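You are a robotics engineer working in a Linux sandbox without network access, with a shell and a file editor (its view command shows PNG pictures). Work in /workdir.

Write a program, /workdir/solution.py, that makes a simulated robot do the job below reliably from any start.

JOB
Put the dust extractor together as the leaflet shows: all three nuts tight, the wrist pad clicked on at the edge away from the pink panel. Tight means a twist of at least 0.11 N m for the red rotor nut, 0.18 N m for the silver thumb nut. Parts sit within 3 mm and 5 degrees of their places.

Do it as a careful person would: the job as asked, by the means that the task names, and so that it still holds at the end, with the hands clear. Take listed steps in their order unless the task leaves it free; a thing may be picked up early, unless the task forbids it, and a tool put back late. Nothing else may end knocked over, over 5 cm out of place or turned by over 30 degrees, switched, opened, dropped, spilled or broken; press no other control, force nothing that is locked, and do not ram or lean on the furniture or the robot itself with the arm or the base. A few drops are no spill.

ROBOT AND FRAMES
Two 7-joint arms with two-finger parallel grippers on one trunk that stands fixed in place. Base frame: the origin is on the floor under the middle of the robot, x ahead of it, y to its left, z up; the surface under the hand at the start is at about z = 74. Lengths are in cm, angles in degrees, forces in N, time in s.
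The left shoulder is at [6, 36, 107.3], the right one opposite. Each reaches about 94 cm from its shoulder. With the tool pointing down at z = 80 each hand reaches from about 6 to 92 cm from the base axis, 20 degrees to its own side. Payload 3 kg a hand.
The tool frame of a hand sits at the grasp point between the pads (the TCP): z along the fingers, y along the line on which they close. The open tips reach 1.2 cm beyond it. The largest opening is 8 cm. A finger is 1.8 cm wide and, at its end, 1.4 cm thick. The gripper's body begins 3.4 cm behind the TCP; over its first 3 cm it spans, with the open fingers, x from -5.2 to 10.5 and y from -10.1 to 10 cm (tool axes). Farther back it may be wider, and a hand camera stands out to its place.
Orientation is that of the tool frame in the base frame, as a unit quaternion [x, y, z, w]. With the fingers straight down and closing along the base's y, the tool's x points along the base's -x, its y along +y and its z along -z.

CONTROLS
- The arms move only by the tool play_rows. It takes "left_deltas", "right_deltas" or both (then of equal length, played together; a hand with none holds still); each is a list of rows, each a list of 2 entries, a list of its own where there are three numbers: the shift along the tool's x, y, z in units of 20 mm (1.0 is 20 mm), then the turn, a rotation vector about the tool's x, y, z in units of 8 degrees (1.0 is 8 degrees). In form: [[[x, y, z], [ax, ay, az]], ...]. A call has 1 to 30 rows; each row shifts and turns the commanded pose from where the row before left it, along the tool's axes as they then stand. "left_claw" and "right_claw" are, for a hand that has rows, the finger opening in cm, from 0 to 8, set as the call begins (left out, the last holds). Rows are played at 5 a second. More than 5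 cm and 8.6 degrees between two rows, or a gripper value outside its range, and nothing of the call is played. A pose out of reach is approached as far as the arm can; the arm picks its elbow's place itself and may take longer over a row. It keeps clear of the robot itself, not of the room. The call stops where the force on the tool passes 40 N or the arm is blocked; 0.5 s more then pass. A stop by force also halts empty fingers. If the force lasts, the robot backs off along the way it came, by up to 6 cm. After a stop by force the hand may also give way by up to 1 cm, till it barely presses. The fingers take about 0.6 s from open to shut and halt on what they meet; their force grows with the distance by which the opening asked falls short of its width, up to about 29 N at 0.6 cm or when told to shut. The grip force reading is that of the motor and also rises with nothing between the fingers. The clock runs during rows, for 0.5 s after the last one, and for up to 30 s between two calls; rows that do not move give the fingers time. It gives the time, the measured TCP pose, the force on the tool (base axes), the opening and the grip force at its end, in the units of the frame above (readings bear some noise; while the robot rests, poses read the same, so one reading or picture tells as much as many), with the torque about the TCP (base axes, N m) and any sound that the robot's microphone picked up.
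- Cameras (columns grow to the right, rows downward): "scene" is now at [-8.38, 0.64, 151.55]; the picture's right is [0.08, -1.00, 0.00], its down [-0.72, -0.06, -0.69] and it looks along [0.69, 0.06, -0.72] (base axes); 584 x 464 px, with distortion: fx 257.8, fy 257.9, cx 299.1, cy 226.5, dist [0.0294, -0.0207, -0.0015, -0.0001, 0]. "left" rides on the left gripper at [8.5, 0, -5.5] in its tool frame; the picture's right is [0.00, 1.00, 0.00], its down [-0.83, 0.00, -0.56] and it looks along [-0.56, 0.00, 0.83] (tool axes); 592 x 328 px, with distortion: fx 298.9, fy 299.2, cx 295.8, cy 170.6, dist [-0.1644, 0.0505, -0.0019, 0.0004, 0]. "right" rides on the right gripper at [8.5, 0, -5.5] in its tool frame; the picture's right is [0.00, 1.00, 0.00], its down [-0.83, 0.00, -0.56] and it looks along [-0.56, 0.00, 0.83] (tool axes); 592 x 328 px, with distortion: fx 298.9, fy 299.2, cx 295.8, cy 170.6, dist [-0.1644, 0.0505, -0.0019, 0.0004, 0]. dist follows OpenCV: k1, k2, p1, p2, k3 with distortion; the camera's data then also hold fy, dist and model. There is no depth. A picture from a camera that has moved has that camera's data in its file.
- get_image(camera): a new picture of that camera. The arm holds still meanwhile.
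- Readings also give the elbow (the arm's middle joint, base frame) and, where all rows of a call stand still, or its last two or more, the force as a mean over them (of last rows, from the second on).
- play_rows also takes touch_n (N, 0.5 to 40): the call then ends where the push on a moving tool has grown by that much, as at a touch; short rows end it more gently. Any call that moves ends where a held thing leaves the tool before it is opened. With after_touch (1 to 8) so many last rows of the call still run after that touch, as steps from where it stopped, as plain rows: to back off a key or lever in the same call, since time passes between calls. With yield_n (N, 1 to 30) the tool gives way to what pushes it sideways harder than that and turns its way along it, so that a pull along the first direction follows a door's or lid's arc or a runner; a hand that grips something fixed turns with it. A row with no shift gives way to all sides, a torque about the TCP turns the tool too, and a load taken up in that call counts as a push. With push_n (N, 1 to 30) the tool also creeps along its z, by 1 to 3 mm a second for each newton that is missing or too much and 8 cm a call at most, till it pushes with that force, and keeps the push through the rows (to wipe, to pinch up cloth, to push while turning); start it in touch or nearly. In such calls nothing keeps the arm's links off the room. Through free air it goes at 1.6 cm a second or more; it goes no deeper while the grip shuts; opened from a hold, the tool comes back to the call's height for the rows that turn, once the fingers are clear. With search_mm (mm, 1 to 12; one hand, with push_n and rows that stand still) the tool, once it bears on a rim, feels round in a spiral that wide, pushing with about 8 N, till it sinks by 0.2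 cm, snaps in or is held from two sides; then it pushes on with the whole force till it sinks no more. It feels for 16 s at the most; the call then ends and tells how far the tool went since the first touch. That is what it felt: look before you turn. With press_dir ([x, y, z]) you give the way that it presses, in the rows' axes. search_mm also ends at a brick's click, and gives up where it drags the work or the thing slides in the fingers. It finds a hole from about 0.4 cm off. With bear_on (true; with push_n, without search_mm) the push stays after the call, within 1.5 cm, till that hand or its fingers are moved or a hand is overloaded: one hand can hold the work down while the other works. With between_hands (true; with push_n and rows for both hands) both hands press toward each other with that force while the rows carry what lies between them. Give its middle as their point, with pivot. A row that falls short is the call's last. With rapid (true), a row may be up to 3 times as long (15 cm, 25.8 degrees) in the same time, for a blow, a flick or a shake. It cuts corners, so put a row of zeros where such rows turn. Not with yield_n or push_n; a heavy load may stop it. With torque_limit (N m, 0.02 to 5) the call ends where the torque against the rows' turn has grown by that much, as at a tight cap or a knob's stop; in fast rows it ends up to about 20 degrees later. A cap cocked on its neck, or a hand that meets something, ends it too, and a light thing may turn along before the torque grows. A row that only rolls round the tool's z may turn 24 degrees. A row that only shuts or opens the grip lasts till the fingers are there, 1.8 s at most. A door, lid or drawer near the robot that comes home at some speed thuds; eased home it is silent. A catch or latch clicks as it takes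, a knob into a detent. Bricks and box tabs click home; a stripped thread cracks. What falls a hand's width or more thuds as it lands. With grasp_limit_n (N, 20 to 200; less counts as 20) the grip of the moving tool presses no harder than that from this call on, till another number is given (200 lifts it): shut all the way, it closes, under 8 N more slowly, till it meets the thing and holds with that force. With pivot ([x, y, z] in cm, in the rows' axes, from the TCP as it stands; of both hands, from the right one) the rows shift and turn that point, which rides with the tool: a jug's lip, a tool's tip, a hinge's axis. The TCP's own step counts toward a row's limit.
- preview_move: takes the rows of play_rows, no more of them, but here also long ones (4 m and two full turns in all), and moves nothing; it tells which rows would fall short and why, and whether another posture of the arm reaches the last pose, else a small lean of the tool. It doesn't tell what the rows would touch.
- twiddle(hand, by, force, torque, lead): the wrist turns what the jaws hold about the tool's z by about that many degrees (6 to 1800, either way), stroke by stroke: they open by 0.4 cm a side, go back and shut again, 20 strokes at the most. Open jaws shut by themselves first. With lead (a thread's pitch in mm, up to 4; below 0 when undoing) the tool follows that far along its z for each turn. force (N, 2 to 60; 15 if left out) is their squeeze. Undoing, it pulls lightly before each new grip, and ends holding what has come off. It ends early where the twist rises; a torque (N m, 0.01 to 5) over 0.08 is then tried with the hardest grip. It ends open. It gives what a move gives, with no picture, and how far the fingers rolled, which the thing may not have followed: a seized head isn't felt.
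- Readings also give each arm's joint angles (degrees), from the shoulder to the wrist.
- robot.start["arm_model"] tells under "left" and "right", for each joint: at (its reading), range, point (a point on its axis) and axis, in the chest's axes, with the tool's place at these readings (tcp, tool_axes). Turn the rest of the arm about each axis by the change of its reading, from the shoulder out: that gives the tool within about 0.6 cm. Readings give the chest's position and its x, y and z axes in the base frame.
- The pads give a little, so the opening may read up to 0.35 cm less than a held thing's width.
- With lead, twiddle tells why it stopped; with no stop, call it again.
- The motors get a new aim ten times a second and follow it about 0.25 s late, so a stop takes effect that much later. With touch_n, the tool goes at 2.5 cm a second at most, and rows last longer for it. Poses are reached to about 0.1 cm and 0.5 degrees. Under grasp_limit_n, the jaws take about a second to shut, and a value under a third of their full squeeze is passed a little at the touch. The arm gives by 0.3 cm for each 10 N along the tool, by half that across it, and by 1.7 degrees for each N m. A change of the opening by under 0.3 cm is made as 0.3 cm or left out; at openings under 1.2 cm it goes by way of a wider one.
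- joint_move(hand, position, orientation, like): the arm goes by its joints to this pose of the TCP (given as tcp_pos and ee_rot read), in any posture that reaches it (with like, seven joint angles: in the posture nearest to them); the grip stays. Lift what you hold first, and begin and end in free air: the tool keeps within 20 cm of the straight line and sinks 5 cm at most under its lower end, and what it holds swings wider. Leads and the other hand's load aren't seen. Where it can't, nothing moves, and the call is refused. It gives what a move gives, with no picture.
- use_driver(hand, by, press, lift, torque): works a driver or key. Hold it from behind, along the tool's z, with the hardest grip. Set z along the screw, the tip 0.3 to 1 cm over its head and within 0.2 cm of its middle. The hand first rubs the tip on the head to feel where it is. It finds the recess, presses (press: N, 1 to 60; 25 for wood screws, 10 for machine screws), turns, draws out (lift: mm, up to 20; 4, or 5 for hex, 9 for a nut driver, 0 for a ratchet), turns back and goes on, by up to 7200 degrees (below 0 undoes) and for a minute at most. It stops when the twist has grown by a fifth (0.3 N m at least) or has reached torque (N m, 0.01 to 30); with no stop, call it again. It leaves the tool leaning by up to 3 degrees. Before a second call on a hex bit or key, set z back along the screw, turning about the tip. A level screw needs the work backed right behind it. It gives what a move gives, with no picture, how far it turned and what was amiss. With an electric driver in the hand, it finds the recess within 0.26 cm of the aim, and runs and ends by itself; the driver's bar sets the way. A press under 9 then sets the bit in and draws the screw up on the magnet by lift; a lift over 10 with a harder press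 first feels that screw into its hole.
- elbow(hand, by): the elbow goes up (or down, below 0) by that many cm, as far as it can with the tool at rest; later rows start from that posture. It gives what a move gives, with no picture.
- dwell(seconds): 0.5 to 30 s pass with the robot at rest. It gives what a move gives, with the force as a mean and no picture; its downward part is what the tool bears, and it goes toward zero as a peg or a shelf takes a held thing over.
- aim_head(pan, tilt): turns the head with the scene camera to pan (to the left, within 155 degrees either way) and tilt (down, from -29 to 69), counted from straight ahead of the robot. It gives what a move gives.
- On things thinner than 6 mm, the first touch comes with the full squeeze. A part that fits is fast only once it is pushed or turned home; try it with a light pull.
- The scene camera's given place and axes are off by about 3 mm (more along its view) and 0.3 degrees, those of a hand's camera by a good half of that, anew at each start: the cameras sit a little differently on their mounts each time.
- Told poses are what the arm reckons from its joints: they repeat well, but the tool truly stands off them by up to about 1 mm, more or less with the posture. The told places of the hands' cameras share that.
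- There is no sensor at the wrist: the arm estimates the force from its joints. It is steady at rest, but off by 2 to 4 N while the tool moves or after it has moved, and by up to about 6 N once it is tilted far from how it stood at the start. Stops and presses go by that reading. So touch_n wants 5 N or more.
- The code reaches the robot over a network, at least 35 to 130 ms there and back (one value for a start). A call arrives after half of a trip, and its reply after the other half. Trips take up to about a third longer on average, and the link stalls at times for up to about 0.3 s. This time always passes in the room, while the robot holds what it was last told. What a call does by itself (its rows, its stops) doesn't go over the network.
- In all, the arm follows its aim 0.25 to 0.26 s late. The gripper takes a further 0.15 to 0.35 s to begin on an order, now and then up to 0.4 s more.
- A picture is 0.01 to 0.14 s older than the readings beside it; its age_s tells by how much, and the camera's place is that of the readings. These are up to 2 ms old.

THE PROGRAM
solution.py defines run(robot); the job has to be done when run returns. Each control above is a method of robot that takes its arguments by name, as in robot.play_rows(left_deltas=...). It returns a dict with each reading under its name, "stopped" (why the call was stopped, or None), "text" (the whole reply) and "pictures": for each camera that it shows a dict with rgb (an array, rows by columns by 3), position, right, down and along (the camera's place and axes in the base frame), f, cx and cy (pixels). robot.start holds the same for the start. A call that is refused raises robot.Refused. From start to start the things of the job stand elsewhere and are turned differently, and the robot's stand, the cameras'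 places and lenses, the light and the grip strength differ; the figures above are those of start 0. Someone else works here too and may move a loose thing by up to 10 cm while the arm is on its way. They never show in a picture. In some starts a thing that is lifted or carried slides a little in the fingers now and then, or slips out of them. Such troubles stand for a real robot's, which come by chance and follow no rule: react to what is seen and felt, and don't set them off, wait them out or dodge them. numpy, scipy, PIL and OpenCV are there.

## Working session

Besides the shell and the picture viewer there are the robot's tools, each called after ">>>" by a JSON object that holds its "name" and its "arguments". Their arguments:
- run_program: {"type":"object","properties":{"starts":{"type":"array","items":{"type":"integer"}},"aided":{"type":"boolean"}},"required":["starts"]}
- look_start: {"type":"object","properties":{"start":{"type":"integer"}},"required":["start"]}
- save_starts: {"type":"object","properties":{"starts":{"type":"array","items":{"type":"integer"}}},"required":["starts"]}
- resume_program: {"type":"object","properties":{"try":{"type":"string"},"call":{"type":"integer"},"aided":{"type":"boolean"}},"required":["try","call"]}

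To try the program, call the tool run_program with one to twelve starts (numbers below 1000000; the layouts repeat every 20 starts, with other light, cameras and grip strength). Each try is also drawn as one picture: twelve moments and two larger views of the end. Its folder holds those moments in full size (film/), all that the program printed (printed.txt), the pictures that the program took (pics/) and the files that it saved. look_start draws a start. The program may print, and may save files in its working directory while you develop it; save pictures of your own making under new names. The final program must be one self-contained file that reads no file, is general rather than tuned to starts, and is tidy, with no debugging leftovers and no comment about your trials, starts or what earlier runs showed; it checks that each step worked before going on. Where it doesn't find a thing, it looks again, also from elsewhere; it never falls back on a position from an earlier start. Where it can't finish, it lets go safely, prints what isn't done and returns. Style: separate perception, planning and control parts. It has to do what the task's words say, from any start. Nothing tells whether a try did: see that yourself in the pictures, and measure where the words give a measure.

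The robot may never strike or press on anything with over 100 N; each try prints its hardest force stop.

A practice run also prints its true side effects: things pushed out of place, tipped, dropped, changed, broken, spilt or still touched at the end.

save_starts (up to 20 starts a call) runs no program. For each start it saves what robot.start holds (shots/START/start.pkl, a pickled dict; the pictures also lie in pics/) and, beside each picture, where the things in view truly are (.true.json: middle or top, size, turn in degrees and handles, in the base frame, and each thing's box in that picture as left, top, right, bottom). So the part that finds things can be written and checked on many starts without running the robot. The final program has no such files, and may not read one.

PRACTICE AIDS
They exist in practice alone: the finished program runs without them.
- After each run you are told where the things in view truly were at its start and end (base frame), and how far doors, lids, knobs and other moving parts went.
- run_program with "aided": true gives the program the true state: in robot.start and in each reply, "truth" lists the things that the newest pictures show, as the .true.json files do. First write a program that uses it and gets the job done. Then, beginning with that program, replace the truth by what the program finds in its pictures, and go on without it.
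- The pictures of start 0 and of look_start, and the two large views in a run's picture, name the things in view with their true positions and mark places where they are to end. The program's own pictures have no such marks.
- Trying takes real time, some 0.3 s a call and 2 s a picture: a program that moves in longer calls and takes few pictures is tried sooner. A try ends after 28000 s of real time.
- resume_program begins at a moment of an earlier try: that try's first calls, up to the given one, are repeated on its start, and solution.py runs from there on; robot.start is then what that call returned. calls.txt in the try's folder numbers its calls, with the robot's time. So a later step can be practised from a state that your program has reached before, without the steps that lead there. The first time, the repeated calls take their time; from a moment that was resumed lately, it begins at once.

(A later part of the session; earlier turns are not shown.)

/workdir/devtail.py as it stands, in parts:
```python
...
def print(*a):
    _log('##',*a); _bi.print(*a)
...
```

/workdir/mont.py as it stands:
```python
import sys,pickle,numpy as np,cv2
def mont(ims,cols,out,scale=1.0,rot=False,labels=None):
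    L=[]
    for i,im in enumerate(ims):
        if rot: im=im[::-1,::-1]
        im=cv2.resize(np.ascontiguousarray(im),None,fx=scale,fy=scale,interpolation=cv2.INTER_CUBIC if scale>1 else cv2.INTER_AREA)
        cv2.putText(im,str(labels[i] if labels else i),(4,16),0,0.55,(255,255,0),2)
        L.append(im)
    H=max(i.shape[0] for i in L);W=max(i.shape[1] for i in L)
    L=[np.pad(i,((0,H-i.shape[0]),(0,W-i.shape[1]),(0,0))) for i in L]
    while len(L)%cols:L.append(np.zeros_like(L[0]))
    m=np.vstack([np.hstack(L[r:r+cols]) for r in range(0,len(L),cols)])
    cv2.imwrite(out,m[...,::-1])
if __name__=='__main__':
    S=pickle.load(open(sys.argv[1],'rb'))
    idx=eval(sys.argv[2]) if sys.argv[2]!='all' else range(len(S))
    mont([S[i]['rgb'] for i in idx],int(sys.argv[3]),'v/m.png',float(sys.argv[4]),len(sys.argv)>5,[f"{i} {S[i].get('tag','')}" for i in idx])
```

```bash
cd /workdir && cat dev.py; cat t21.py; head -c 6000 runs/030_start123/log.txt; cat runs/030_start123/printed.txt | head -50
```

```text
import pickle,glob,numpy as np,cv2,sys
cv2.setNumThreads(1)
from mont import mont
for f in sorted(glob.glob('/workdir/src/[a-g]_*.py')): exec(compile(open(f).read(),f,'exec'))
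def shots(s): return pickle.load(open(f'/workdir/data/{s}/shots.pkl','rb'))
def toolof(p):
    h=p['cam']; st=p['state']
    return Pose(st[h+'_tcp_pos'],Rotation.from_quat(st[h+'_ee_rot']).as_matrix())
def mkview(p,mount=None):
    v=View(p,toolof(p),p['state'][p['cam']+'_gripper_width'],mount or Pose()); v.raw=p; return v
def tpose(t): return Pose.level([*t['centre'][:2],t['foot_top_z'][0]],t['yaw'])
def things(s): return pickle.load(open(f'/workdir/data/{s}/things.pkl','rb'))
def named(L,n): return [t for t in L if t['name']==n]
def overlay(v,items,scale=2,crop=None,mask=True):
    im=v.raw['rgb'].copy()
    if mask: im[v.free==0]=(im[v.free==0]*0.7+np.array([0,0,70])).astype(np.uint8)
    im=cv2.resize(im,None,fx=scale,fy=scale,interpolation=cv2.INTER_CUBIC)
    allp=[]
    for e,pose in items:
        P,uv,n=v.trace(e.placed(pose))
        if len(P)==0: continue
        off,cl=v.nearest_edges(uv,n,3); allp.append(uv)
        for a,b,o,c in zip(uv,n,off,cl):
            t=np.array([b[1],-b[0]])*0.8
            col=(0,255,0) if abs(o)<1 and c>0.5 else (255,255,0) if c>0.5 else (255,0,255)
            f=lambda q:tuple(np.round(((q+0.5)*scale-0.5)*16).astype(int).tolist())
            cv2.line(im,f(a-t),f(a+t),col,1,cv2.LINE_AA,4)
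    if crop and allp:
        c=((np.concatenate(allp).min(0)+np.concatenate(allp).max(0))/2*scale).astype(int); k=int(crop*scale)
        im=np.pad(im,((k,k),(k,k),(0,0)))[c[1]:c[1]+2*k,c[0]:c[0]+2*k]
    return np.ascontiguousarray(im[::-1,::-1])
def ps(p): return '(%.2f %.2f %.2f y%.2f t%.2f)'%(*p.p,p.yaw,p.tilt)
def rshots(d):
    import io; from PIL import Image
    if not d.startswith('/'): d='/workdir/runs/'+d
    S=pickle.load(open(d+'/shots.pkl','rb'))
    for p in S:
        if isinstance(p['rgb'],bytes): p['rgb']=np.array(Image.open(io.BytesIO(p['rgb'])))
    return S
def rview(p): return mkview(p,Pose(*p['mount']) if p.get('mount') else None)
from dev import *
from PIL import Image
NM={'red nut':'red rotor nut','silver nut':'silver thumb nut'}
def crop(p,c,r,n=260):
    v=rview(p); u=v.project(np.array(c)).astype(int); k=int(r*v.scale_at(np.array(c))); im=np.pad(p['rgb'],((400,400),(400,400),(0,0)))[u[1]+400-k:u[1]+400+k,u[0]+400-k:u[0]+400+k]
    return cv2.resize(im[::-1,::-1],(n,n),interpolation=cv2.INTER_CUBIC) if im.shape[:2]==(2*k,2*k) else np.zeros((n,n,3),np.uint8)
def row(d,name,r,count=5,end=None):
    S=[p for p in rshots(d)[:end] if p['tag'] in('locate '+name,'inspect '+name)][-count:]
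    ims=[]
    for p in S:
        T=min([t for t in p['truth'] if t['name'].endswith(NM.get(name,name))] or [dict(centre=toolof(p).p-[0,0,14],tilt=-1)],key=lambda t:np.linalg.norm((t['centre']-toolof(p).p)[:2])); ims.append(crop(p,T['centre'],r))
    print(d,name,T['centre'],T['tilt'])
    return np.hstack(ims)
if __name__=='__main__':
    Image.fromarray(np.vstack([row('030_start123','cartridge',8),row('030_start124','wrist pad',7),row('030_start126','red nut',5),row('030_start121','silver nut',5)])).save('v/a.png')
   0.0 cwd /workdir/runs/030_start123 123
   0.0 > complete frame call 0
   0.0 > survey call 0
   2.0       c1 r 7  p [51.95, -36.02, 100.03] h0.1 F [-1.9, 1.4, 0.6] Mz 0.16 w 8.0 0.1 j7 0.8 ey -36.59 
   3.5       c2 l 5 {'claw': 8.0} p [47.49, 15.93, 103.52] h-0.2 F [-0.3, 0.5, -0.4] Mz 0.1 w 8.0 0.1 j7 19.1 ey 32.8 
   3.5    shot 0 survey
   5.3       c4 l 6 {'claw': 8.0} p [48.48, 33.05, 103.53] h-0.1 F [-1.0, 1.1, -1.4] Mz 0.17 w 8.0 0.1 j7 2.7 ey 35.59 
   5.3    shot 1 survey
   7.0       c6 l 5 {'claw': 8.0} p [63.74, 32.02, 102.6] h-0.2 F [-2.0, -0.3, -1.1] Mz -0.02 w 8.0 0.1 j7 3.5 ey 35.21 
   7.0    shot 2 survey
   9.0       c8 l 6 {'claw': 8.0} p [66.1, 14.97, 102.94] h0.2 F [-1.1, 1.8, -1.4] Mz 0.0 w 8.0 0.1 j7 18.6 ey 30.2 
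   9.0    shot 3 survey
  11.4       c10 l 8  p [52.06, 35.98, 99.97] h-0.1 F [1.0, 0.1, 0.0] Mz 0.15 w 8.0 0.1 j7 0.1 ey 36.09 
  13.3       c11 r 7 {'claw': 8.0} p [47.54, -16.0, 103.46] h-0.1 F [-0.9, 0.4, 0.8] Mz 0.14 w 8.0 0.0 j7 19.1 ey -32.81 
  13.3    shot 4 survey
  15.1       c13 r 6 {'claw': 8.0} p [48.48, -33.09, 103.46] h-0.2 F [-2.8, 1.5, 1.7] Mz 0.05 w 8.0 0.1 j7 3.2 ey -35.79 
  15.1    shot 5 survey
  16.8       c15 r 5 {'claw': 8.0} p [63.74, -31.97, 102.64] h-0.2 F [-1.2, 0.9, 1.6] Mz 0.18 w 8.0 0.0 j7 2.8 ey -34.41 
  16.8    shot 6 survey
  18.7       c17 r 6 {'claw': 8.0} p [66.1, -14.99, 102.97] h0.2 F [-2.3, 2.0, 0.8] Mz -0.04 w 8.0 0.0 j7 16.9 ey -29.42 
  18.7    shot 7 survey
  24.5       c19 r 11  p [62.84, -1.57, 96.02] h-58.8 F [0.3, 1.0, 0.4] Mz 0.11 w 8.0 0.1 j7 88.8 ey -24.31 
  24.5    shot 8 calibrate
  27.1       c21 r 10  p [62.85, -1.53, 96.07] h11.3 F [-0.5, 0.5, 1.4] Mz 0.28 w 8.0 0.1 j7 22.4 ey -25.99 
  27.1    shot 9 calibrate
  29.7       c23 r 10  p [62.86, -1.52, 96.02] h86.4 F [0.6, 1.3, 2.1] Mz 0.19 w 8.0 0.0 j7 -48.8 ey -27.81 
  29.7    shot 10 calibrate
  32.4       c25 r 10  p [62.86, -1.55, 96.02] h161.1 F [-0.6, 0.2, 0.9] Mz 0.17 w 8.0 0.0 j7 -119.7 ey -29.6 
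  32.4    shot 11 calibrate
  37.2       c27 r 21  p [51.96, -36.02, 100.01] h-0.1 F [0.5, 1.1, 1.0] Mz 0.1 w 8.0 0.1 j7 -1.4 ey -35.11 
  40.1       c28 l 11  p [62.84, -1.58, 96.04] h56.7 F [-0.6, 0.7, -1.7] Mz 0.04 w 8.0 0.1 j7 93.7 ey 25.09 
  40.1    shot 12 calibrate
  42.7       c30 l 10  p [62.82, -1.59, 96.08] h-13.7 F [-1.9, 0.1, -2.5] Mz 0.08 w 8.0 0.0 j7 27.3 ey 26.88 
  42.7    shot 13 calibrate
  45.4       c32 l 10  p [62.83, -1.58, 96.04] h-88.5 F [-0.8, 0.2, -1.3] Mz 0.07 w 8.0 0.1 j7 -43.3 ey 28.99 
  45.4    shot 14 calibrate
  48.0       c34 l 10  p [62.8, -1.56, 96.06] h-163.7 F [-1.4, -1.1, 0.4] Mz 0.04 w 8.0 0.0 j7 -112.7 ey 31.49 
  48.0    shot 15 calibrate
  49.8       c36 l 0 elbow p [62.86, -1.59, 96.08] h-163.6 F [-0.8, -0.1, -0.7] Mz 0.06 w 8.0 0.2 j7 -128.8 ey 24.1 
  52.6       c37 l 11  p [62.02, 7.37, 93.11] h-84.8 F [-0.4, -0.2, 0.2] Mz 0.04 w 8.0 0.0 j7 -61.5 ey 25.2 
  52.6    shot 16 find_pink_panel
  52.6    track_level housing (62.92 -1.47 74.09 y-174.7 t0.0) 0.89 moved 0.10 T[62.9 -1.5 74.0 y5 t0] 
  52.6    find frame 0.84(63.58 25.07 74.86 y90.1 t0.2) 0.41(46.31 -28.23 74.08 y92.0 t4.4) 0.41(27.70 20.99 75.10 y90.1 t10.5) 2.9s
  52.6    find cartridge 0.87(46.41 -21.92 74.88 y91.8 t1.1) 0.85(46.70 -30.68 74.81 y91.8 t0.2) 2.9s
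  52.6    find cartridge 0.85(46.70 -30.68 74.81 y91.8 t0.2) 2.9s
  52.6   housing (62.92 -1.47 74.09 y5.3 t0.0) T[62.9 -1.5 74.0 y5 t0]
  52.6   loose frame (63.57 25.07 74.86 y90.1 t0.0)
  52.6   loose cartridge (46.41 -21.89 74.88 y91.8 t0.0)
  52.6   loose cartridge (46.70 -30.68 74.81 y91.8 t0.0)
  52.6   board [11.4 16.8  0.8] (55.60 24.87 74.00 y88.9 t0.0)
  52.6   board [16.5 12.5  0.8] (55.75 -29.25 74.00 y0.0 t0.0)
  52.6 > make_room frame call 38
  52.6    slide_plan None 
  65.3       c39 l 15 {'claw': 7.0} p [61.21, 23.54, 90.02] h32.3 F [0.0, -0.1, -0.7] Mz 0.18 w 6.99 0.0 j7 33.9 ey 27.0 
  65.3    shot 17 locate frame
  68.3       c41 l 12 {'claw': 7.0} p [61.97, 27.36, 89.99] h-53.9 F [-0.6, -0.2, -0.6] Mz -0.05 w 6.99 0.2 j7 -51.4 ey 30.22 
  68.3    shot 18 locate frame
  68.3    find frame 0.81(63.56 25.06 74.83 y90.2 t0.2) 0.39(63.53 34.44 74.88 y90.2 t0.3) 
  68.3   located (63.56 25.06 74.82 y90.2 t0.0) T[63.6 25.0 74.8 y-90 t0]
  68.3    best_grasp (63.56 25.06 74.82 y90.2 t0.0) T[63.6 25.0 74.8 y-90 t0] heading 0 lean 0 open 2.6 drawback 0 crowd 0 strain 11 
  71.0       c43 l 8 {'claw': 2.6} p [63.59, 25.06, 90.02] h0.3 F [-0.3, 0.7, -0.8] Mz 0.06 w 2.58 0.0 j7 0.5 ey 27.5 
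  72.3       c44 l 4  p [63.62, 25.09, 82.51] h0.2 F [-0.2, 1.0, -0.3] Mz 0.12 w 2.58 0.1 j7 -3.3 ey 25.8 
  72.3    shot 19 inspect frame
  72.3    best_grasp (63.55 25.06 74.82 y90.2 t0.0) T[63.6 25.0 74.8 y-90 t0] heading 0 lean 0 open 2.6 drawback 0 crowd 0 strain 11 
  73.4       c46 l 2 {'claw': 2.6} p [63.62, 25.09, 82.54] h0.2 F [-0.1, 1.0, -0.3] Mz 0.13 w 2.58 0.0 j7 -3.3 ey 25.89 
  74.6       c47 l 3  p [63.53, 25.08, 79.19] h0.2 F [-0.1, 0.0, -0.9] Mz 0.16 w 2.58 0.0 j7 -4.7 ey 25.29 
  77.0       c48 l 9 {'touch_n': 6.0} p [63.6, 25.03, 77.04] h0.2 F [0.3, 1.1, 0.1] Mz 0.12 w 2.58 0.0 j7 -5.5 ey 25.09 
  78.3       c49 l 1 {'claw': 0} p [63.6, 25.03, 77.04] h0.2 F [-0.8, 0.6, 3.1] Mz 0.12 w 0.78 39.4 j7 -5.5 ey 25.09 
  79.9       c50 l 5  p [63.59, 25.06, 78.58] h0.2 F [-1.0, 0.2, -3.5] Mz 0.02 w 0.78 38.6 j7 -4.8 ey 25.31 
  81.4       c51 l 5  p [63.52, 25.01, 87.02] h0.2 F [0.0, 1.5, -3.0] Mz 0.0 w 0.78 39.1 j7 -1.1 ey 26.72 
  84.4       c52 l 12  p [62.92, -1.52, 87.01] h-84.5 F [-1.6, -0.1, -1.7] Mz 0.13 w 0.78 39.1 j7 -54.3 ey 20.8 
  84.4    shot 20 aim frame
  84.4    track_held frame (62.91 -1.40 84.83 y5.6 t0.7) 0.73 d[ 0.13  0.   -0.02] T[62.9 -1.5 84.7 y-175 t0] 
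  84.4    track_level housing (62.91 -1.43 74.05 y5.3 t0.0) 0.76 moved 0.03 T[62.9 -1.5 74.0 y5 t0] 
  85.5       c54 l 2  p [62.91, -1.59, 86.19] h-85.1 F [-1.4, 1.2, -0.9] Mz 0.03 w 0.78 39.2 j7 -54.0 ey 20.49 
  90.9       c55 l 26 {'touch_n': 6.0} p [62.94, -1.58, 80.85] h-85.1 F [-1.3, 0.5, cartridge: it slipped out of the fingers
cartridge: the hand needs more room for it
cartridge: the fingers came down on something
cartridge: the fingers came down on something
cartridge: the fingers came down on something
cartridge: the fingers came down on something
cartridge: the fingers came down on something
cartridge: the fingers came down on something
cartridge: the fingers came down on something
cartridge: the fingers came down on something
cartridge: the fingers came down on something
Not done: cartridge, cartridge
```

```bash
cd /workdir && W=200 ./L2 030_start123 "DROP cart" 0 60 1 | sed -n 1,75p
```

```text
140.1 DROP cartridge dist 16.9
140.1 ## cartridge: it slipped out of the fingers
140.1 > let_go call 87
141.5 c88 r 1 {'claw': 1.5} p [53.99, -13.64, 87.44] h95.5 F [-0.5, 1.6, 0.7] w 1.51 0.1 j7 -63.6 ey -31.9 
142.8 c89 r 4 p [53.96, -13.62, 92.08] h95.4 F [-1.1, 0.5, 0.3] w 1.51 0.0 j7 -66.2 ey -32.2 
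142.8 > make_room cartridge call 89
144.1 c90 r 3 p [54.0, -13.66, 94.09] h95.4 F [-0.9, 1.6, 1.3] w 1.51 0.1 j7 -67.3 ey -32.3 
148.3 c91 r 18 {'claw': 7.0} p [52.06, -11.68, 94.01] h-42.2 F [-1.0, -0.4, 0.3] w 7.05 0.0 j7 71.2 ey -31.3 
150.9 c93 r 10 {'claw': 7.0} p [51.47, -14.78, 94.02] h25.2 F [-2.0, 1.0, 0.7] w 7.05 0.1 j7 0.5 ey -32.2 
153.4 c95 r 9 {'claw': 7.0} p [54.3, -16.37, 94.02] h92.3 F [-0.6, 1.5, 0.2] w 7.05 0.0 j7 -68.1 ey -32.61 
153.4 find cartridge 0.88(52.08 -13.68 74.46 y66.3 t5.2) 0.45(45.57 -10.85 74.25 y66.4 t5.1) 2.9s
153.4 located (52.08 -13.68 74.46 y66.3 t5.2) T[52.1 -13.7 74.0 y66 t5]
153.4 slide_plan [0. 5. 0.] 
153.4 ## cartridge: the hand needs more room for it
153.4 > let_go call 96
157.7 c97 r 1 {'claw': 8.0} p [54.29, -16.37, 94.03] h92.3 F [-0.6, 1.6, 0.2] w 8.0 0.0 j7 -68.0 ey -32.61 
157.7 > make_room cartridge call 97
157.7 slide_plan [0. 5. 0.] 
160.2 c98 r 9 {'claw': 6.0} p [62.12, -1.42, 91.92] h31.7 F [-1.6, 0.8, 1.0] w 6.0 0.1 j7 4.8 ey -26.41 
160.2 track_level frame (62.14 -1.46 78.66 y5.2 t0.0) 0.72 moved 0.02 T[62.2 -1.5 78.6 y-175 t0] 
162.7 c100 r 9 {'claw': 2.6} p [62.06, -1.46, 89.91] h95.4 F [-0.7, 1.0, 0.4] w 2.61 0.1 j7 -53.7 ey -28.2 
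164.2 c101 r 5 p [62.11, -1.4, 83.8] h95.3 F [-0.5, 0.6, 2.4] w 2.61 0.0 j7 -52.0 ey -27.4 
166.6 c102 r 9 {'touch_n': 6.0} p [62.12, -1.43, 81.47] h95.3 F [-1.3, 0.2, -0.2] w 2.61 0.0 j7 -51.5 ey -27.0 
167.7 c103 r 1 {'claw': 0} p [62.13, -1.43, 81.48] h95.3 F [-1.7, -0.4, 1.6] w 0.75 39.4 j7 -51.5 ey -27.0 
170.4 c104 r 10 {'touch_n': 18} p [62.22, 3.24, 81.47] h95.3 F [-0.8, -7.4, 1.2] w 0.75 39.4 j7 -48.6 ey -24.7 
172.0 c105 r 1 {'claw': 2.6} p [62.21, 3.25, 81.47] h95.3 F [-0.9, 0.0, -0.3] w 2.55 0.1 j7 -48.6 ey -24.7 
173.8 c106 r 6 p [62.08, 3.54, 90.0] h95.3 F [-0.6, 1.8, 1.6] w 2.55 0.0 j7 -50.1 ey -25.81 
176.1 c107 r 9 {'claw': 6.0} p [62.25, 3.26, 91.94] h35.2 F [-0.6, 2.3, 1.1] w 5.94 0.0 j7 4.6 ey -24.28 
176.1 track_level frame (62.16 3.24 78.60 y5.4 t0.0) 0.72 moved 0.06 T[62.2 3.1 78.6 y-175 t0] 
178.4 c109 r 8 {'claw': 7.0} p [49.37, -12.66, 90.07] h-16.8 F [-0.3, 0.5, 2.9] w 6.96 0.1 j7 46.1 ey -30.6 
181.4 c111 r 12 {'claw': 7.0} p [51.16, -16.27, 90.05] h68.5 F [-1.1, 1.3, 0.6] w 6.96 0.0 j7 -43.7 ey -31.79 
181.4 find cartridge 0.87(52.06 -13.68 74.47 y66.3 t5.0) 
181.4 located (52.06 -13.68 74.47 y66.3 t5.1) T[52.1 -13.7 74.0 y66 t5]
181.4 best_grasp (52.06 -13.68 74.47 y66.3 t5.1) T[52.1 -13.7 74.0 y66 t5] heading 156 lean 5 open 2.0 drawback 0 crowd 740 strain 130 
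184.8 c113 r 13 {'claw': 2.0} p [52.01, -12.94, 89.96] h156.3 F [-1.3, 0.9, -0.7] w 1.97 0.0 j7 -119.3 ey -31.1 
186.2 c114 r 4 p [52.04, -12.98, 82.62] h156.2 F [-0.3, 1.3, 1.6] w 1.97 0.1 j7 -113.9 ey -30.1 
186.2 best_grasp (52.06 -13.66 74.45 y66.4 t5.1) T[52.1 -13.7 74.0 y66 t5] heading 156 lean 5 open 2.0 drawback 0 crowd 755 strain 130 
187.2 c116 r 2 {'claw': 2.0} p [52.04, -13.0, 82.64] h156.1 F [-0.4, 1.3, 1.6] w 1.97 0.1 j7 -113.9 ey -30.1 
188.4 c117 r 3 p [52.0, -13.24, 79.25] h156.1 F [0.1, 1.3, 0.3] w 1.97 0.0 j7 -111.6 ey -29.5 
189.6 c118 r 9 {'touch_n': 6.0} p [52.0, -13.25, 78.78] h156.2 F [-0.4, 1.8, -0.9] w 1.97 0.0 j7 -111.3 ey -29.4 ['stopped in row 3 : the force on the tool changed by as much as was asked']
190.8 c119 r 7 {'touch_n': 6.0} p [52.03, -13.29, 78.72] h156.3 F [-0.5, 1.7, 2.8] w 1.97 0.0 j7 -111.5 ey -29.5 ['stopped in row 3 : the force on the tool changed by as much as was asked']
190.8 ## cartridge: the fingers came down on something
190.8 > let_go call 119
191.9 c120 r 1 {'claw': 3.4699999999999998} p [52.03, -13.3, 78.73] h156.4 F [-0.4, 0.7, 1.2] w 3.48 0.1 j7 -111.4 ey -29.5 
194.0 c121 r 8 p [51.92, -13.27, 92.02] h156.4 F [0.1, 1.3, 1.3] w 3.48 0.3 j7 -121.0 ey -31.6 
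194.0 > make_room cartridge call 121
199.4 c122 r 23 {'claw': 7.0} p [49.35, -12.68, 90.0] h-16.7 F [-0.1, 1.0, 1.8] w 6.99 0.2 j7 46.3 ey -30.8 
202.4 c124 r 12 {'claw': 7.0} p [51.1, -16.26, 90.0] h68.9 F [-1.0, 1.5, 1.6] w 6.99 0.1 j7 -43.2 ey -32.0 
202.4 find cartridge 0.88(52.08 -13.66 74.42 y66.3 t4.7) 
202.4 located (52.08 -13.66 74.42 y66.3 t4.7) T[52.1 -13.7 74.0 y66 t5]
202.4 best_grasp (52.08 -13.66 74.42 y66.3 t4.7) T[52.1 -13.7 74.0 y66 t5] heading 156 lean 5 open 2.0 drawback 0 crowd 730 strain 130 
205.6 c126 r 12 {'claw': 2.0} p [52.05, -12.98, 89.99] h156.4 F [-1.5, 1.9, 1.8] w 2.0 0.1 j7 -119.2 ey -31.48 
207.0 c127 r 4 p [52.07, -13.04, 82.48] h156.3 F [-0.4, 0.7, 1.2] w 2.0 0.1 j7 -113.1 ey -30.61 
207.0 best_grasp (52.06 -13.66 74.43 y66.3 t4.8) T[52.1 -13.7 74.0 y66 t5] heading 156 lean 5 open 2.0 drawback 0 crowd 739 strain 130 
208.0 c129 r 2 {'claw': 2.0} p [52.05, -13.01, 82.52] h156.3 F [-0.6, 2.6, 0.9] w 2.0 0.1 j7 -113.1 ey -30.6 
209.2 c130 r 3 p [52.06, -13.21, 79.23] h156.3 F [0.2, 1.8, 1.7] w 2.0 0.1 j7 -111.1 ey -29.69 
210.6 c131 r 9 {'touch_n': 6.0} p [52.05, -13.24, 78.72] h156.3 F [-0.9, 0.6, 4.1] w 2.0 0.0 j7 -110.8 ey -29.7 ['stopped in row 4 : the force on the tool changed by as much as was asked']
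211.7 c132 r 7 {'touch_n': 6.0} p [52.03, -13.24, 78.66] h156.4 F [0.9, 0.4, 3.0] w 2.0 0.0 j7 -110.7 ey -29.7 ['stopped in row 3 : the force on the tool changed by as much as was asked']
211.7 ## cartridge: the fingers came down on something
211.7 > let_go call 132
212.9 c133 r 1 {'claw': 3.5} p [52.04, -13.25, 78.71] h156.2 F [-2.1, 0.7, 3.7] w 3.48 0.1 j7 -110.7 ey -29.7 
```

```bash
cd /workdir && ./mk && cp -r src old/src_v3
```

```text
(no output)
```

>>> {"name": "run_program", "arguments": {"starts": [116,118,119,101,102,104], "aided": true}}

```text
start 116: the program ran to its end; ended at 879 s after 498 calls; force stops 0; side effects: none; picture: runs/031_start116/film.png
truly, at the start (base frame, cm): extractor housing middle [60.5, 1.0, 78.6], turned 15.0 degrees; extractor rotor middle [45.3, 22.6, 75.7], turned -39.0 degrees; filter frame middle [64.0, 30.5, 76.2], turned -88.0 degrees; filter cartridge middle [45.3, -16.1, 76.0], turned 100.0 degrees; filter cartridge middle [46.7, -25.8, 76.0], turned -90.0 degrees; extractor grille middle [63.7, -25.2, 75.6], turned -90.0 degrees; red rotor nut middle [38.5, 40.7, 75.0], turned 66.0 degrees; silver thumb nut middle [48.2, 37.4, 75.4], turned -88.0 degrees; silver thumb nut middle [53.7, 37.6, 75.4], turned -88.0 degrees; wrist pad middle [46.7, -34.0, 75.9], turned 0.0 degrees; rotor board middle [56.0, 30.2, 74.4], turned -88.0 degrees; filter board middle [55.7, -25.2, 74.4], turned -90.0 degrees
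truly, at the end (base frame, cm): extractor housing middle [58.1, 1.2, 78.6], turned 10.0 degrees; filter frame middle [58.0, 1.2, 80.0], turned -169.0 degrees; filter cartridge middle [54.8, 0.6, 80.1], turned -170.0 degrees; filter cartridge middle [61.3, 1.9, 80.1], turned 10.0 degrees; extractor grille middle [58.1, 1.2, 82.2], turned 10.0 degrees; silver thumb nut middle [50.6, -0.2, 82.3], turned -160.0 degrees; silver thumb nut middle [65.5, 2.6, 82.3], turned -150.0 degrees; wrist pad middle [57.2, 6.3, 82.9], turned 10.0 degrees; rotor board middle [56.0, 30.2, 74.4], turned -88.0 degrees; filter board middle [55.7, -25.2, 74.4], turned -90.0 degrees; black powder jar middle [64.6, -49.0, 76.1], turned -90.0 degrees; yellow powder jar middle [71.1, -49.0, 76.1], turned -90.0 degrees; purple powder jar middle [64.6, -55.5, 76.1], turned -90.0 degrees; beige powder jar middle [71.1, -55.5, 76.1], turned -90.0 degrees; green lacquer bottle middle [77.6, -49.0, 77.4], turned -90.0 degrees; orange lacquer bottle middle [77.6, -55.5, 77.4], turned -90.0 degrees
truly, parts that move: door lever turns from 0 (shut) to 40 (open) degrees: -0 at the start, -0 to -0 on the way, -0 at the end
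red nut: it has moved
red nut: it leans and is laid flat first
The extractor is assembled.

start 118: the program ran to its end; ended at 638 s after 367 calls; force stops 0; side effects: none; picture: runs/031_start118/film.png
truly, at the start (base frame, cm): extractor housing middle [60.9, -4.8, 78.6], turned 160.0 degrees; extractor rotor middle [45.4, 19.8, 75.7], turned -129.0 degrees; filter frame middle [68.8, 16.8, 76.2], turned 102.0 degrees; filter cartridge middle [51.6, -21.8, 76.0], turned -90.0 degrees; filter cartridge middle [51.6, -30.6, 76.0], turned -90.0 degrees; extractor grille middle [69.2, -32.3, 75.6], turned -104.0 degrees; red rotor nut middle [46.8, 36.5, 75.1], turned 108.0 degrees; silver thumb nut middle [53.1, 32.5, 75.4], turned -90.0 degrees; silver thumb nut middle [63.3, 33.1, 75.4], turned -28.0 degrees; wrist pad middle [51.6, -38.8, 75.9], turned 0.0 degrees; rotor board middle [60.6, 25.0, 74.4], turned -90.0 degrees; filter board middle [60.6, -30.0, 74.4], turned -90.0 degrees; door lever middle [18.8, 62.2, 102.1], turned to -0.0 degrees (shut 0.0, open 40.0)
truly, at the end (base frame, cm): extractor housing middle [61.0, -4.7, 78.6], turned 159.0 degrees; filter frame middle [61.0, -4.6, 80.0], turned -21.0 degrees; filter cartridge middle [64.1, -5.9, 80.1], turned -21.0 degrees; filter cartridge middle [58.0, -3.5, 80.1], turned -21.0 degrees; extractor grille middle [60.9, -4.6, 82.2], turned 159.0 degrees; silver thumb nut middle [53.1, 32.5, 75.4], turned -90.0 degrees; silver thumb nut middle [63.3, 33.1, 75.4], turned -28.0 degrees; wrist pad middle [51.6, -38.8, 75.9], turned 0.0 degrees; filter board middle [60.6, -30.0, 74.4], turned -90.0 degrees; rotor board middle [60.6, 25.0, 74.4], turned -90.0 degrees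; black powder jar middle [69.6, -54.0, 76.1], turned -90.0 degrees; yellow powder jar middle [76.1, -54.0, 76.1], turned -90.0 degrees; purple powder jar middle [69.6, -60.5, 76.1], turned -90.0 degrees; beige powder jar middle [76.1, -60.5, 76.1], turned -90.0 degrees; door lever middle [18.8, 62.2, 102.1], turned to -0.0 degrees (shut 0.0, open 40.0); green lacquer bottle middle [82.6, -54.0, 77.4], turned -90.0 degrees
truly, parts that move: door lever turns from 0 (shut) to 40 (open) degrees: -0 at the start, -0 to -0 on the way, -0 at the end
red nut: it leans and is laid flat first
frame: the left hand was stopped: stopped in row 4 (left hand): the arm was blocked; the commanded pose is now the measured one
cartridge: the left hand was stopped: stopped in row 6 (left hand): the arm was blocked (forearm on something outside); the commanded pose is now the measured one
silver nut: the left hand was stopped: stopped in row 12 (left hand): the arm was blocked (forearm on something outside); the commanded pose is now the measured one
silver nut: the left hand was stopped: stopped in row 12 (left hand): the arm was blocked (forearm on something outside); the commanded pose is now the measured one
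silver nut: the left hand was stopped: stopped in row 11 (left hand): the arm was blocked (forearm on something outside); the commanded pose is now the measured one
While clearing the hand: the left hand was stopped: stopped in row 2 (left hand): the arm was blocked; the commanded pose is now the measured one
silver nut: the left hand was stopped: stopped in row 12 (left hand): the arm was blocked (forearm on something outside); the commanded pose is now the measured one
While clearing the hand: the left hand was stopped: stopped in row 2 (left hand): the arm was blocked; the commanded pose is now the measured one
silver nut: the left hand was stopped: stopped in row 11 (left hand): the arm was blocked (forearm on something outside); the commanded pose is now the measured one
silver nut: the left hand was stopped: stopped in row 11 (left hand): the arm was blocked (forearm on something outside); the commanded pose is now the measured one
silver nut: the left hand was stopped: stopped in row 11 (left hand): the arm was blocked (forearm on something outside); the commanded pose is now the measured one
silver nut: the left hand was stopped: stopped in row 12 (left hand): the arm was blocked (forearm on something outside); the commanded pose is now the measured one
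silver nut: the left hand was stopped: stopped in row 12 (left hand): the arm was blocked (forearm on something outside); the commanded pose is now the measured one
silver nut: the left hand was stopped: stopped in row 11 (left hand): the arm was blocked (forearm on something outside); the commanded pose is now the measured one
Not done: silver nut, silver nut, wrist pad

start 119: the program ran to its end; ended at 800 s after 462 calls; force stops 0; side effects: none; picture: runs/031_start119/film.png
truly, at the start (base frame, cm): extractor housing middle [65.7, -7.0, 78.6], turned -163.0 degrees; extractor rotor middle [53.1, 13.2, 75.6], turned -65.0 degrees; filter frame middle [74.4, 26.2, 76.2], turned -87.0 degrees; filter cartridge middle [56.6, -21.8, 76.0], turned -90.0 degrees; filter cartridge middle [56.6, -30.6, 76.0], turned -90.0 degrees; extractor grille middle [73.6, -30.0, 75.6], turned -90.0 degrees; red rotor nut middle [50.3, 25.6, 75.3], turned -116.0 degrees; silver thumb nut middle [58.5, 32.9, 75.4], turned -87.0 degrees; silver thumb nut middle [64.0, 33.1, 75.4], turned -87.0 degrees; wrist pad middle [56.6, -38.8, 75.9], turned 0.0 degrees; filter board middle [65.6, -30.0, 74.4], turned -90.0 degrees; rotor board middle [66.4, 25.8, 74.4], turned -87.0 degrees
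truly, at the end (base frame, cm): extractor housing middle [65.4, -1.4, 78.6], turned -170.0 degrees; filter frame middle [65.4, -1.3, 80.0], turned -170.0 degrees; filter cartridge middle [62.1, -1.8, 80.1], turned 10.0 degrees; filter cartridge middle [68.7, -0.7, 80.1], turned 10.0 degrees; extractor grille middle [65.4, -1.3, 82.2], turned -170.0 degrees; silver thumb nut middle [72.9, -0.1, 82.3], turned -144.0 degrees; silver thumb nut middle [57.9, -2.7, 82.3], turned -157.0 degrees; wrist pad middle [66.3, -6.5, 82.9], turned 10.0 degrees; filter board middle [65.6, -30.0, 74.4], turned -90.0 degrees; rotor board middle [66.4, 25.8, 74.4], turned -87.0 degrees; black powder jar middle [74.6, -54.0, 76.1], turned -90.0 degrees; door lever middle [23.8, 62.2, 102.1], turned to -0.0 degrees (shut 0.0, open 40.0); purple powder jar middle [74.6, -60.5, 76.1], turned -90.0 degrees; yellow powder jar middle [81.1, -54.0, 76.1], turned -90.0 degrees; beige powder jar middle [81.1, -60.5, 76.1], turned -90.0 degrees
truly, parts that move: door lever turns from 0 (shut) to 40 (open) degrees: -0 at the start, -0 to -0 on the way, -0 at the end
rotor: it has moved
The extractor is assembled.

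start 101: the program ran to its end; ended at 729 s after 440 calls; force stops 0; side effects: none; picture: runs/031_start101/film.png
truly, at the start (base frame, cm): extractor housing middle [64.1, 0.0, 78.6], turned -9.0 degrees; extractor rotor middle [56.1, 16.6, 75.7], turned 91.0 degrees; filter frame middle [73.9, 24.2, 76.2], turned -87.0 degrees; filter cartridge middle [55.8, -21.1, 76.0], turned -87.0 degrees; filter cartridge middle [56.3, -29.9, 76.0], turned -87.0 degrees; extractor grille middle [73.6, -23.5, 75.6], turned -90.0 degrees; red rotor nut middle [50.1, 32.8, 75.3], turned -54.0 degrees; silver thumb nut middle [58.1, 30.9, 75.4], turned -87.0 degrees; silver thumb nut middle [63.6, 31.2, 75.4], turned -87.0 degrees; wrist pad middle [60.6, -39.5, 75.9], turned -105.0 degrees; filter board middle [65.2, -28.8, 74.4], turned -87.0 degrees; door lever middle [23.8, 62.2, 102.1], turned to -0.0 degrees (shut 0.0, open 40.0); rotor board middle [65.9, 23.8, 74.4], turned -87.0 degrees
truly, at the end (base frame, cm): extractor housing middle [63.9, 0.2, 78.6], turned -11.0 degrees; filter frame middle [64.0, 0.2, 80.0], turned 169.0 degrees; filter cartridge middle [67.2, -0.5, 80.1], turned -11.0 degrees; filter cartridge middle [60.8, 0.7, 80.1], turned -11.0 degrees; extractor grille middle [64.0, 0.3, 82.2], turned -11.0 degrees; silver thumb nut middle [56.5, 1.7, 82.3], turned -145.0 degrees; silver thumb nut middle [71.4, -1.2, 82.3], turned -143.0 degrees; wrist pad middle [65.0, 5.4, 82.9], turned 169.0 degrees; filter board middle [65.2, -28.8, 74.4], turned -87.0 degrees; rotor board middle [65.9, 23.8, 74.4], turned -87.0 degrees; black powder jar middle [74.6, -54.0, 76.1], turned -90.0 degrees; door lever middle [23.8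, 62.2, 102.1], turned to -0.0 degrees (shut 0.0, open 40.0); purple powder jar middle [74.6, -60.5, 76.1], turned -90.0 degrees; yellow powder jar middle [81.1, -54.0, 76.1], turned -90.0 degrees; beige powder jar middle [81.1, -60.5, 76.1], turned -90.0 degrees
truly, parts that move: door lever turns from 0 (shut) to 40 (open) degrees: -0 at the start, -0 to -0 on the way, -0 at the end
The extractor is assembled.

start 102: the program ran to its end; ended at 850 s after 502 calls; force stops 0; side effects: none; picture: runs/031_start102/film.png
truly, at the start (base frame, cm): extractor housing middle [71.2, -8.0, 78.6], turned -90.0 degrees; extractor rotor middle [56.9, 15.7, 75.7], turned -11.0 degrees; filter frame middle [78.0, 16.8, 76.2], turned 2.0 degrees; filter cartridge middle [61.5, -24.7, 76.0], turned -92.0 degrees; filter cartridge middle [61.2, -33.5, 76.0], turned -92.0 degrees; extractor grille middle [80.3, -37.1, 75.6], turned -11.0 degrees; red rotor nut middle [57.6, 27.5, 75.3], turned -90.0 degrees; silver thumb nut middle [63.1, 27.5, 75.4], turned -90.0 degrees; silver thumb nut middle [68.7, 29.0, 75.4], turned 40.0 degrees; wrist pad middle [60.9, -41.7, 75.9], turned -2.0 degrees; rotor board middle [70.6, 20.0, 74.4], turned -90.0 degrees; door lever middle [28.8, 57.2, 102.1], turned to -0.0 degrees (shut 0.0, open 40.0); filter board middle [70.2, -33.2, 74.4], turned -92.0 degrees
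truly, at the end (base frame, cm): extractor housing middle [66.6, -4.1, 78.6], turned -89.0 degrees; filter frame middle [66.6, -4.0, 80.0], turned 91.0 degrees; filter cartridge middle [66.6, -0.7, 80.1], turned -89.0 degrees; filter cartridge middle [66.7, -7.3, 80.1], turned -89.0 degrees; extractor grille middle [66.7, -4.0, 82.2], turned -89.0 degrees; silver thumb nut middle [66.8, -11.7, 82.3], turned -150.0 degrees; silver thumb nut middle [66.5, 3.5, 82.3], turned -13.0 degrees; wrist pad middle [71.9, -3.9, 82.9], turned 91.0 degrees; door lever middle [28.8, 57.2, 102.1], turned to -0.0 degrees (shut 0.0, open 40.0); filter board middle [70.2, -33.2, 74.4], turned -92.0 degrees; rotor board middle [70.6, 20.0, 74.4], turned -90.0 degrees; black powder jar middle [79.6, -59.0, 76.1], turned -90.0 degrees
truly, parts that move: door lever turns from 0 (shut) to 40 (open) degrees: -0 at the start, -0 to -0 on the way, -0 at the end
grille: the right hand was stopped: stopped in row 9 (right hand): the held thing left the tool; the commanded pose is now the measured one
silver nut: the left hand was stopped: stopped in row 4 (left hand): the held thing left the tool; the commanded pose is now the measured one
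The extractor is assembled.

start 104: the program ran to its end; ended at 789 s after 472 calls; force stops 0; side effects: none; picture: runs/031_start104/film.png
truly, at the start (base frame, cm): extractor housing middle [68.1, -9.6, 78.6], turned -136.0 degrees; extractor rotor middle [51.1, 10.1, 75.7], turned 177.0 degrees; filter frame middle [73.6, 20.0, 76.2], turned -90.0 degrees; filter cartridge middle [56.6, -26.8, 76.0], turned -90.0 degrees; filter cartridge middle [56.6, -35.6, 76.0], turned -90.0 degrees; extractor grille middle [77.0, -38.2, 75.6], turned 1.0 degrees; red rotor nut middle [50.4, 21.5, 75.3], turned -112.0 degrees; silver thumb nut middle [58.1, 27.5, 75.4], turned -90.0 degrees; silver thumb nut middle [63.6, 27.5, 75.4], turned -90.0 degrees; wrist pad middle [56.6, -43.8, 75.9], turned 0.0 degrees; filter board middle [65.6, -35.0, 74.4], turned -90.0 degrees; rotor board middle [65.6, 20.0, 74.4], turned -90.0 degrees; door lever middle [23.8, 57.2, 102.1], turned to -0.0 degrees (shut 0.0, open 40.0); black powder jar middle [74.6, -59.0, 76.1], turned -90.0 degrees
truly, at the end (base frame, cm): extractor housing middle [66.2, -8.9, 78.6], turned -139.0 degrees; filter frame middle [66.2, -8.9, 80.0], turned -139.0 degrees; filter cartridge middle [68.8, -6.7, 80.1], turned -139.0 degrees; filter cartridge middle [63.9, -11.0, 80.1], turned -139.0 degrees; extractor grille middle [66.2, -8.8, 82.2], turned -139.0 degrees; silver thumb nut middle [60.5, -13.9, 82.3], turned -153.0 degrees; silver thumb nut middle [71.9, -3.9, 82.3], turned -133.0 degrees; wrist pad middle [69.6, -12.7, 82.9], turned 41.0 degrees; filter board middle [65.6, -35.0, 74.4], turned -90.0 degrees; rotor board middle [65.6, 20.0, 74.4], turned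 -90.0 degrees; door lever middle [23.8, 57.2, 102.1], turned to -0.0 degrees (shut 0.0, open 40.0); black powder jar middle [74.6, -59.0, 76.1], turned -90.0 degrees; yellow powder jar middle [81.1, -59.0, 76.1], turned -90.0 degrees; purple powder jar middle [74.6, -65.5, 76.1], turned -90.0 degrees
truly, parts that move: door lever turns from 0 (shut) to 40 (open) degrees: -0 at the start, -0 to -0 on the way, -0 at the end
The extractor is assembled.
```

```bash
cd /workdir && python3 - <<'P'
import re
L=open('runs/031_start118/log.txt').read().split('\n')
n=0
for l in L:
    m=re.search(r' c(\d+) l (\d+) (.*?) ?p (\[.*?\]) h(\S+) .* j7 (\S+) ey (\S+)(.*)',l)
    if m and 36<int(m[1])<175 and ('elbow' in l or 'joint' in l or 'blocked' in l or int(m[2])>7 ): print(m[1],m[2],m[3][:30],m[4],m[5],'j7',m[6],'ey',m[7],m[8][:90])
    elif '##' in l or '> complete' in l or 'best_grasp' in l: 
        print(l[:170]); n+=1
        if n>22: break
P
```

```text
   0.0 > complete rotor call 0
37 8  [63.95, 3.75, 93.02] -110.1 j7 -77.4 ey 26.9  
39 17 {'claw': 7.0} [42.83, 18.63, 89.99] 19.7 j7 44.8 ey 33.8  
41 12 {'claw': 7.0} [44.37, 22.37, 89.99] -64.6 j7 -44.1 ey 34.7  
  93.0    best_grasp (45.43 19.76 74.80 y25.1 t0.0) T[45.4 19.8 74.8 y-129 t0] heading -24 lean 0 open 5.0 drawback 0 crowd 0 strain 2 
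  96.7    best_grasp (45.42 19.77 74.80 y25.1 t0.0) T[45.4 19.8 74.8 y-129 t0] heading -24 lean 0 open 5.0 drawback 0 crowd 0 strain 2 
48 9 {'touch_n': 6.0} [45.43, 19.76, 77.18] -24.2 j7 -6.6 ey 27.82  
52 13  [60.94, -4.82, 87.19] -36.4 j7 -0.4 ey 20.49  
55 21 {'touch_n': 6.0} [61.01, -4.85, 77.75] -36.7 j7 -0.5 ey 18.69  ['stopped in row 19 (left hand): the force on the tool changed by as much as was asked']
57 8  [61.04, -4.78, 90.02] -36.7 j7 -0.3 ey 21.19  
 120.4 > complete red nut call 59
60 12 {'claw': 7.0} [44.79, 34.46, 90.02] 42.7 j7 49.0 ey 37.6  
62 12 {'claw': 7.0} [44.85, 38.47, 90.05] -41.5 j7 -37.5 ey 39.49  
64 0 elbow [44.85, 38.47, 90.05] -41.3 j7 -37.4 ey 39.49  
67 9 {'claw': 7.0} [44.42, 37.57, 90.1] -22.6 j7 -17.5 ey 39.1  
71 9 {'claw': 7.0} [46.87, 33.71, 90.06] 86.8 j7 91.8 ey 36.4  
 139.6    best_grasp (46.84 36.04 74.69 y12.6 t43.9) T[46.8 36.5 73.7 y108 t45] heading 90 lean 0 open 4.0 drawback 231 crowd 0 strain 92 5.1s
 149.5    best_grasp (46.82 36.04 74.70 y12.5 t43.8) T[46.8 36.5 73.7 y108 t45] heading 90 lean 0 open 4.0 drawback 231 crowd 0 strain 89 4.4s
78 9 {'touch_n': 6.0} [46.86, 36.41, 76.26] 89.7 j7 75.5 ey 33.5  
 161.7 ## red nut: it leans and is laid flat first
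84 16 {'touch_n': 6.0} [47.8, 31.65, 76.72] 90.0 j7 102.7 ey 19.5  ['stopped in row 12 (left hand): the force on the tool changed by as much as was asked']
86 9  [47.82, 31.57, 91.98] 89.8 j7 96.6 ey 21.59  
87 0 elbow [47.84, 31.61, 91.99] 89.8 j7 115.7 ey 30.5  
88 10 {'claw': 7.0} [45.73, 30.31, 89.9] 36.7 j7 35.1 ey 31.1  
90 12 {'claw': 7.0} [46.05, 34.12, 90.05] -47.8 j7 -54.7 ey 31.68  
 181.5    best_grasp (48.03 31.70 74.80 y-0.1 t0.0) T[48.0 31.8 74.8 y105 t0] heading -6 lean 0 open 4.0 drawback 0 crowd 0 strain 0 
 185.3    best_grasp (48.02 31.70 74.80 y-0.2 t0.0) T[48.0 31.8 74.8 y105 t0] heading -6 lean 0 open 4.0 drawback 0 crowd 0 strain 0 
97 9 {'touch_n': 6.0} [48.01, 31.55, 76.22] -6.0 j7 45.7 ey 48.49  ['the left forearm leant on something, up to 28 N', 'stopped in row 9 (left hand): the ar
101 17  [60.87, -4.83, 86.12] -36.7 j7 34.6 ey 37.01  
104 10 {'touch_n': 6.0} [61.1, -4.86, 79.81] -36.7 j7 34.2 ey 36.79  ['stopped in row 5 (left hand): the force on the tool changed by as much as was asked']
 361.6 > complete frame call 204
 369.9 ## frame: the left hand was stopped: stopped in row 4 (left hand): the arm was blocked; the commanded pose is now the measured one
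 380.2    best_grasp (68.82 16.74 74.80 y102.1 t0.0) T[68.8 16.8 74.8 y102 t0] heading 12 lean 0 open 2.6 drawback 0 crowd 0 strain 29 
 384.9    best_grasp (68.81 16.75 74.81 y102.1 t0.0) T[68.8 16.8 74.8 y102 t0] heading 12 lean 0 open 2.6 drawback 0 crowd 0 strain 29 
 410.9 > complete cartridge call 233
 415.8 ## cartridge: the left hand was stopped: stopped in row 6 (left hand): the arm was blocked (forearm on something outside); the commanded pose is now the measured o
 427.0    best_grasp (51.72 -30.64 74.80 y90.1 t0.0) T[51.6 -30.6 74.8 y-90 t0] heading 0 lean 0 open 2.0 drawback 0 crowd 0 strain 7 
 430.9    best_grasp (51.71 -30.64 74.80 y90.1 t0.0) T[51.6 -30.6 74.8 y-90 t0] heading 0 lean 0 open 2.0 drawback 0 crowd 0 strain 7 
 453.5 > complete cartridge call 259
 460.3    best_grasp (51.70 -21.86 74.81 y90.1 t0.0) T[51.6 -21.8 74.8 y-90 t0] heading 0 lean 0 open 2.0 drawback 0 crowd 26 strain 17 
 464.6    best_grasp (51.69 -21.84 74.81 y90.1 t0.0) T[51.6 -21.8 74.8 y-90 t0] heading 0 lean 0 open 2.0 drawback 0 crowd 26 strain 17 
 486.8 > complete grille call 280
 495.2    best_grasp (69.30 -32.34 74.80 y-104.0 t0.0) T[69.2 -32.3 74.8 y-104 t0] heading 166 lean 0 open 3.4 drawback 0 crowd 0 strain 163 
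 501.1    best_grasp (69.29 -32.35 74.81 y-104.0 t0.0) T[69.2 -32.3 74.8 y-104 t0] heading 166 lean 0 open 3.4 drawback 0 crowd 0 strain 163 
```

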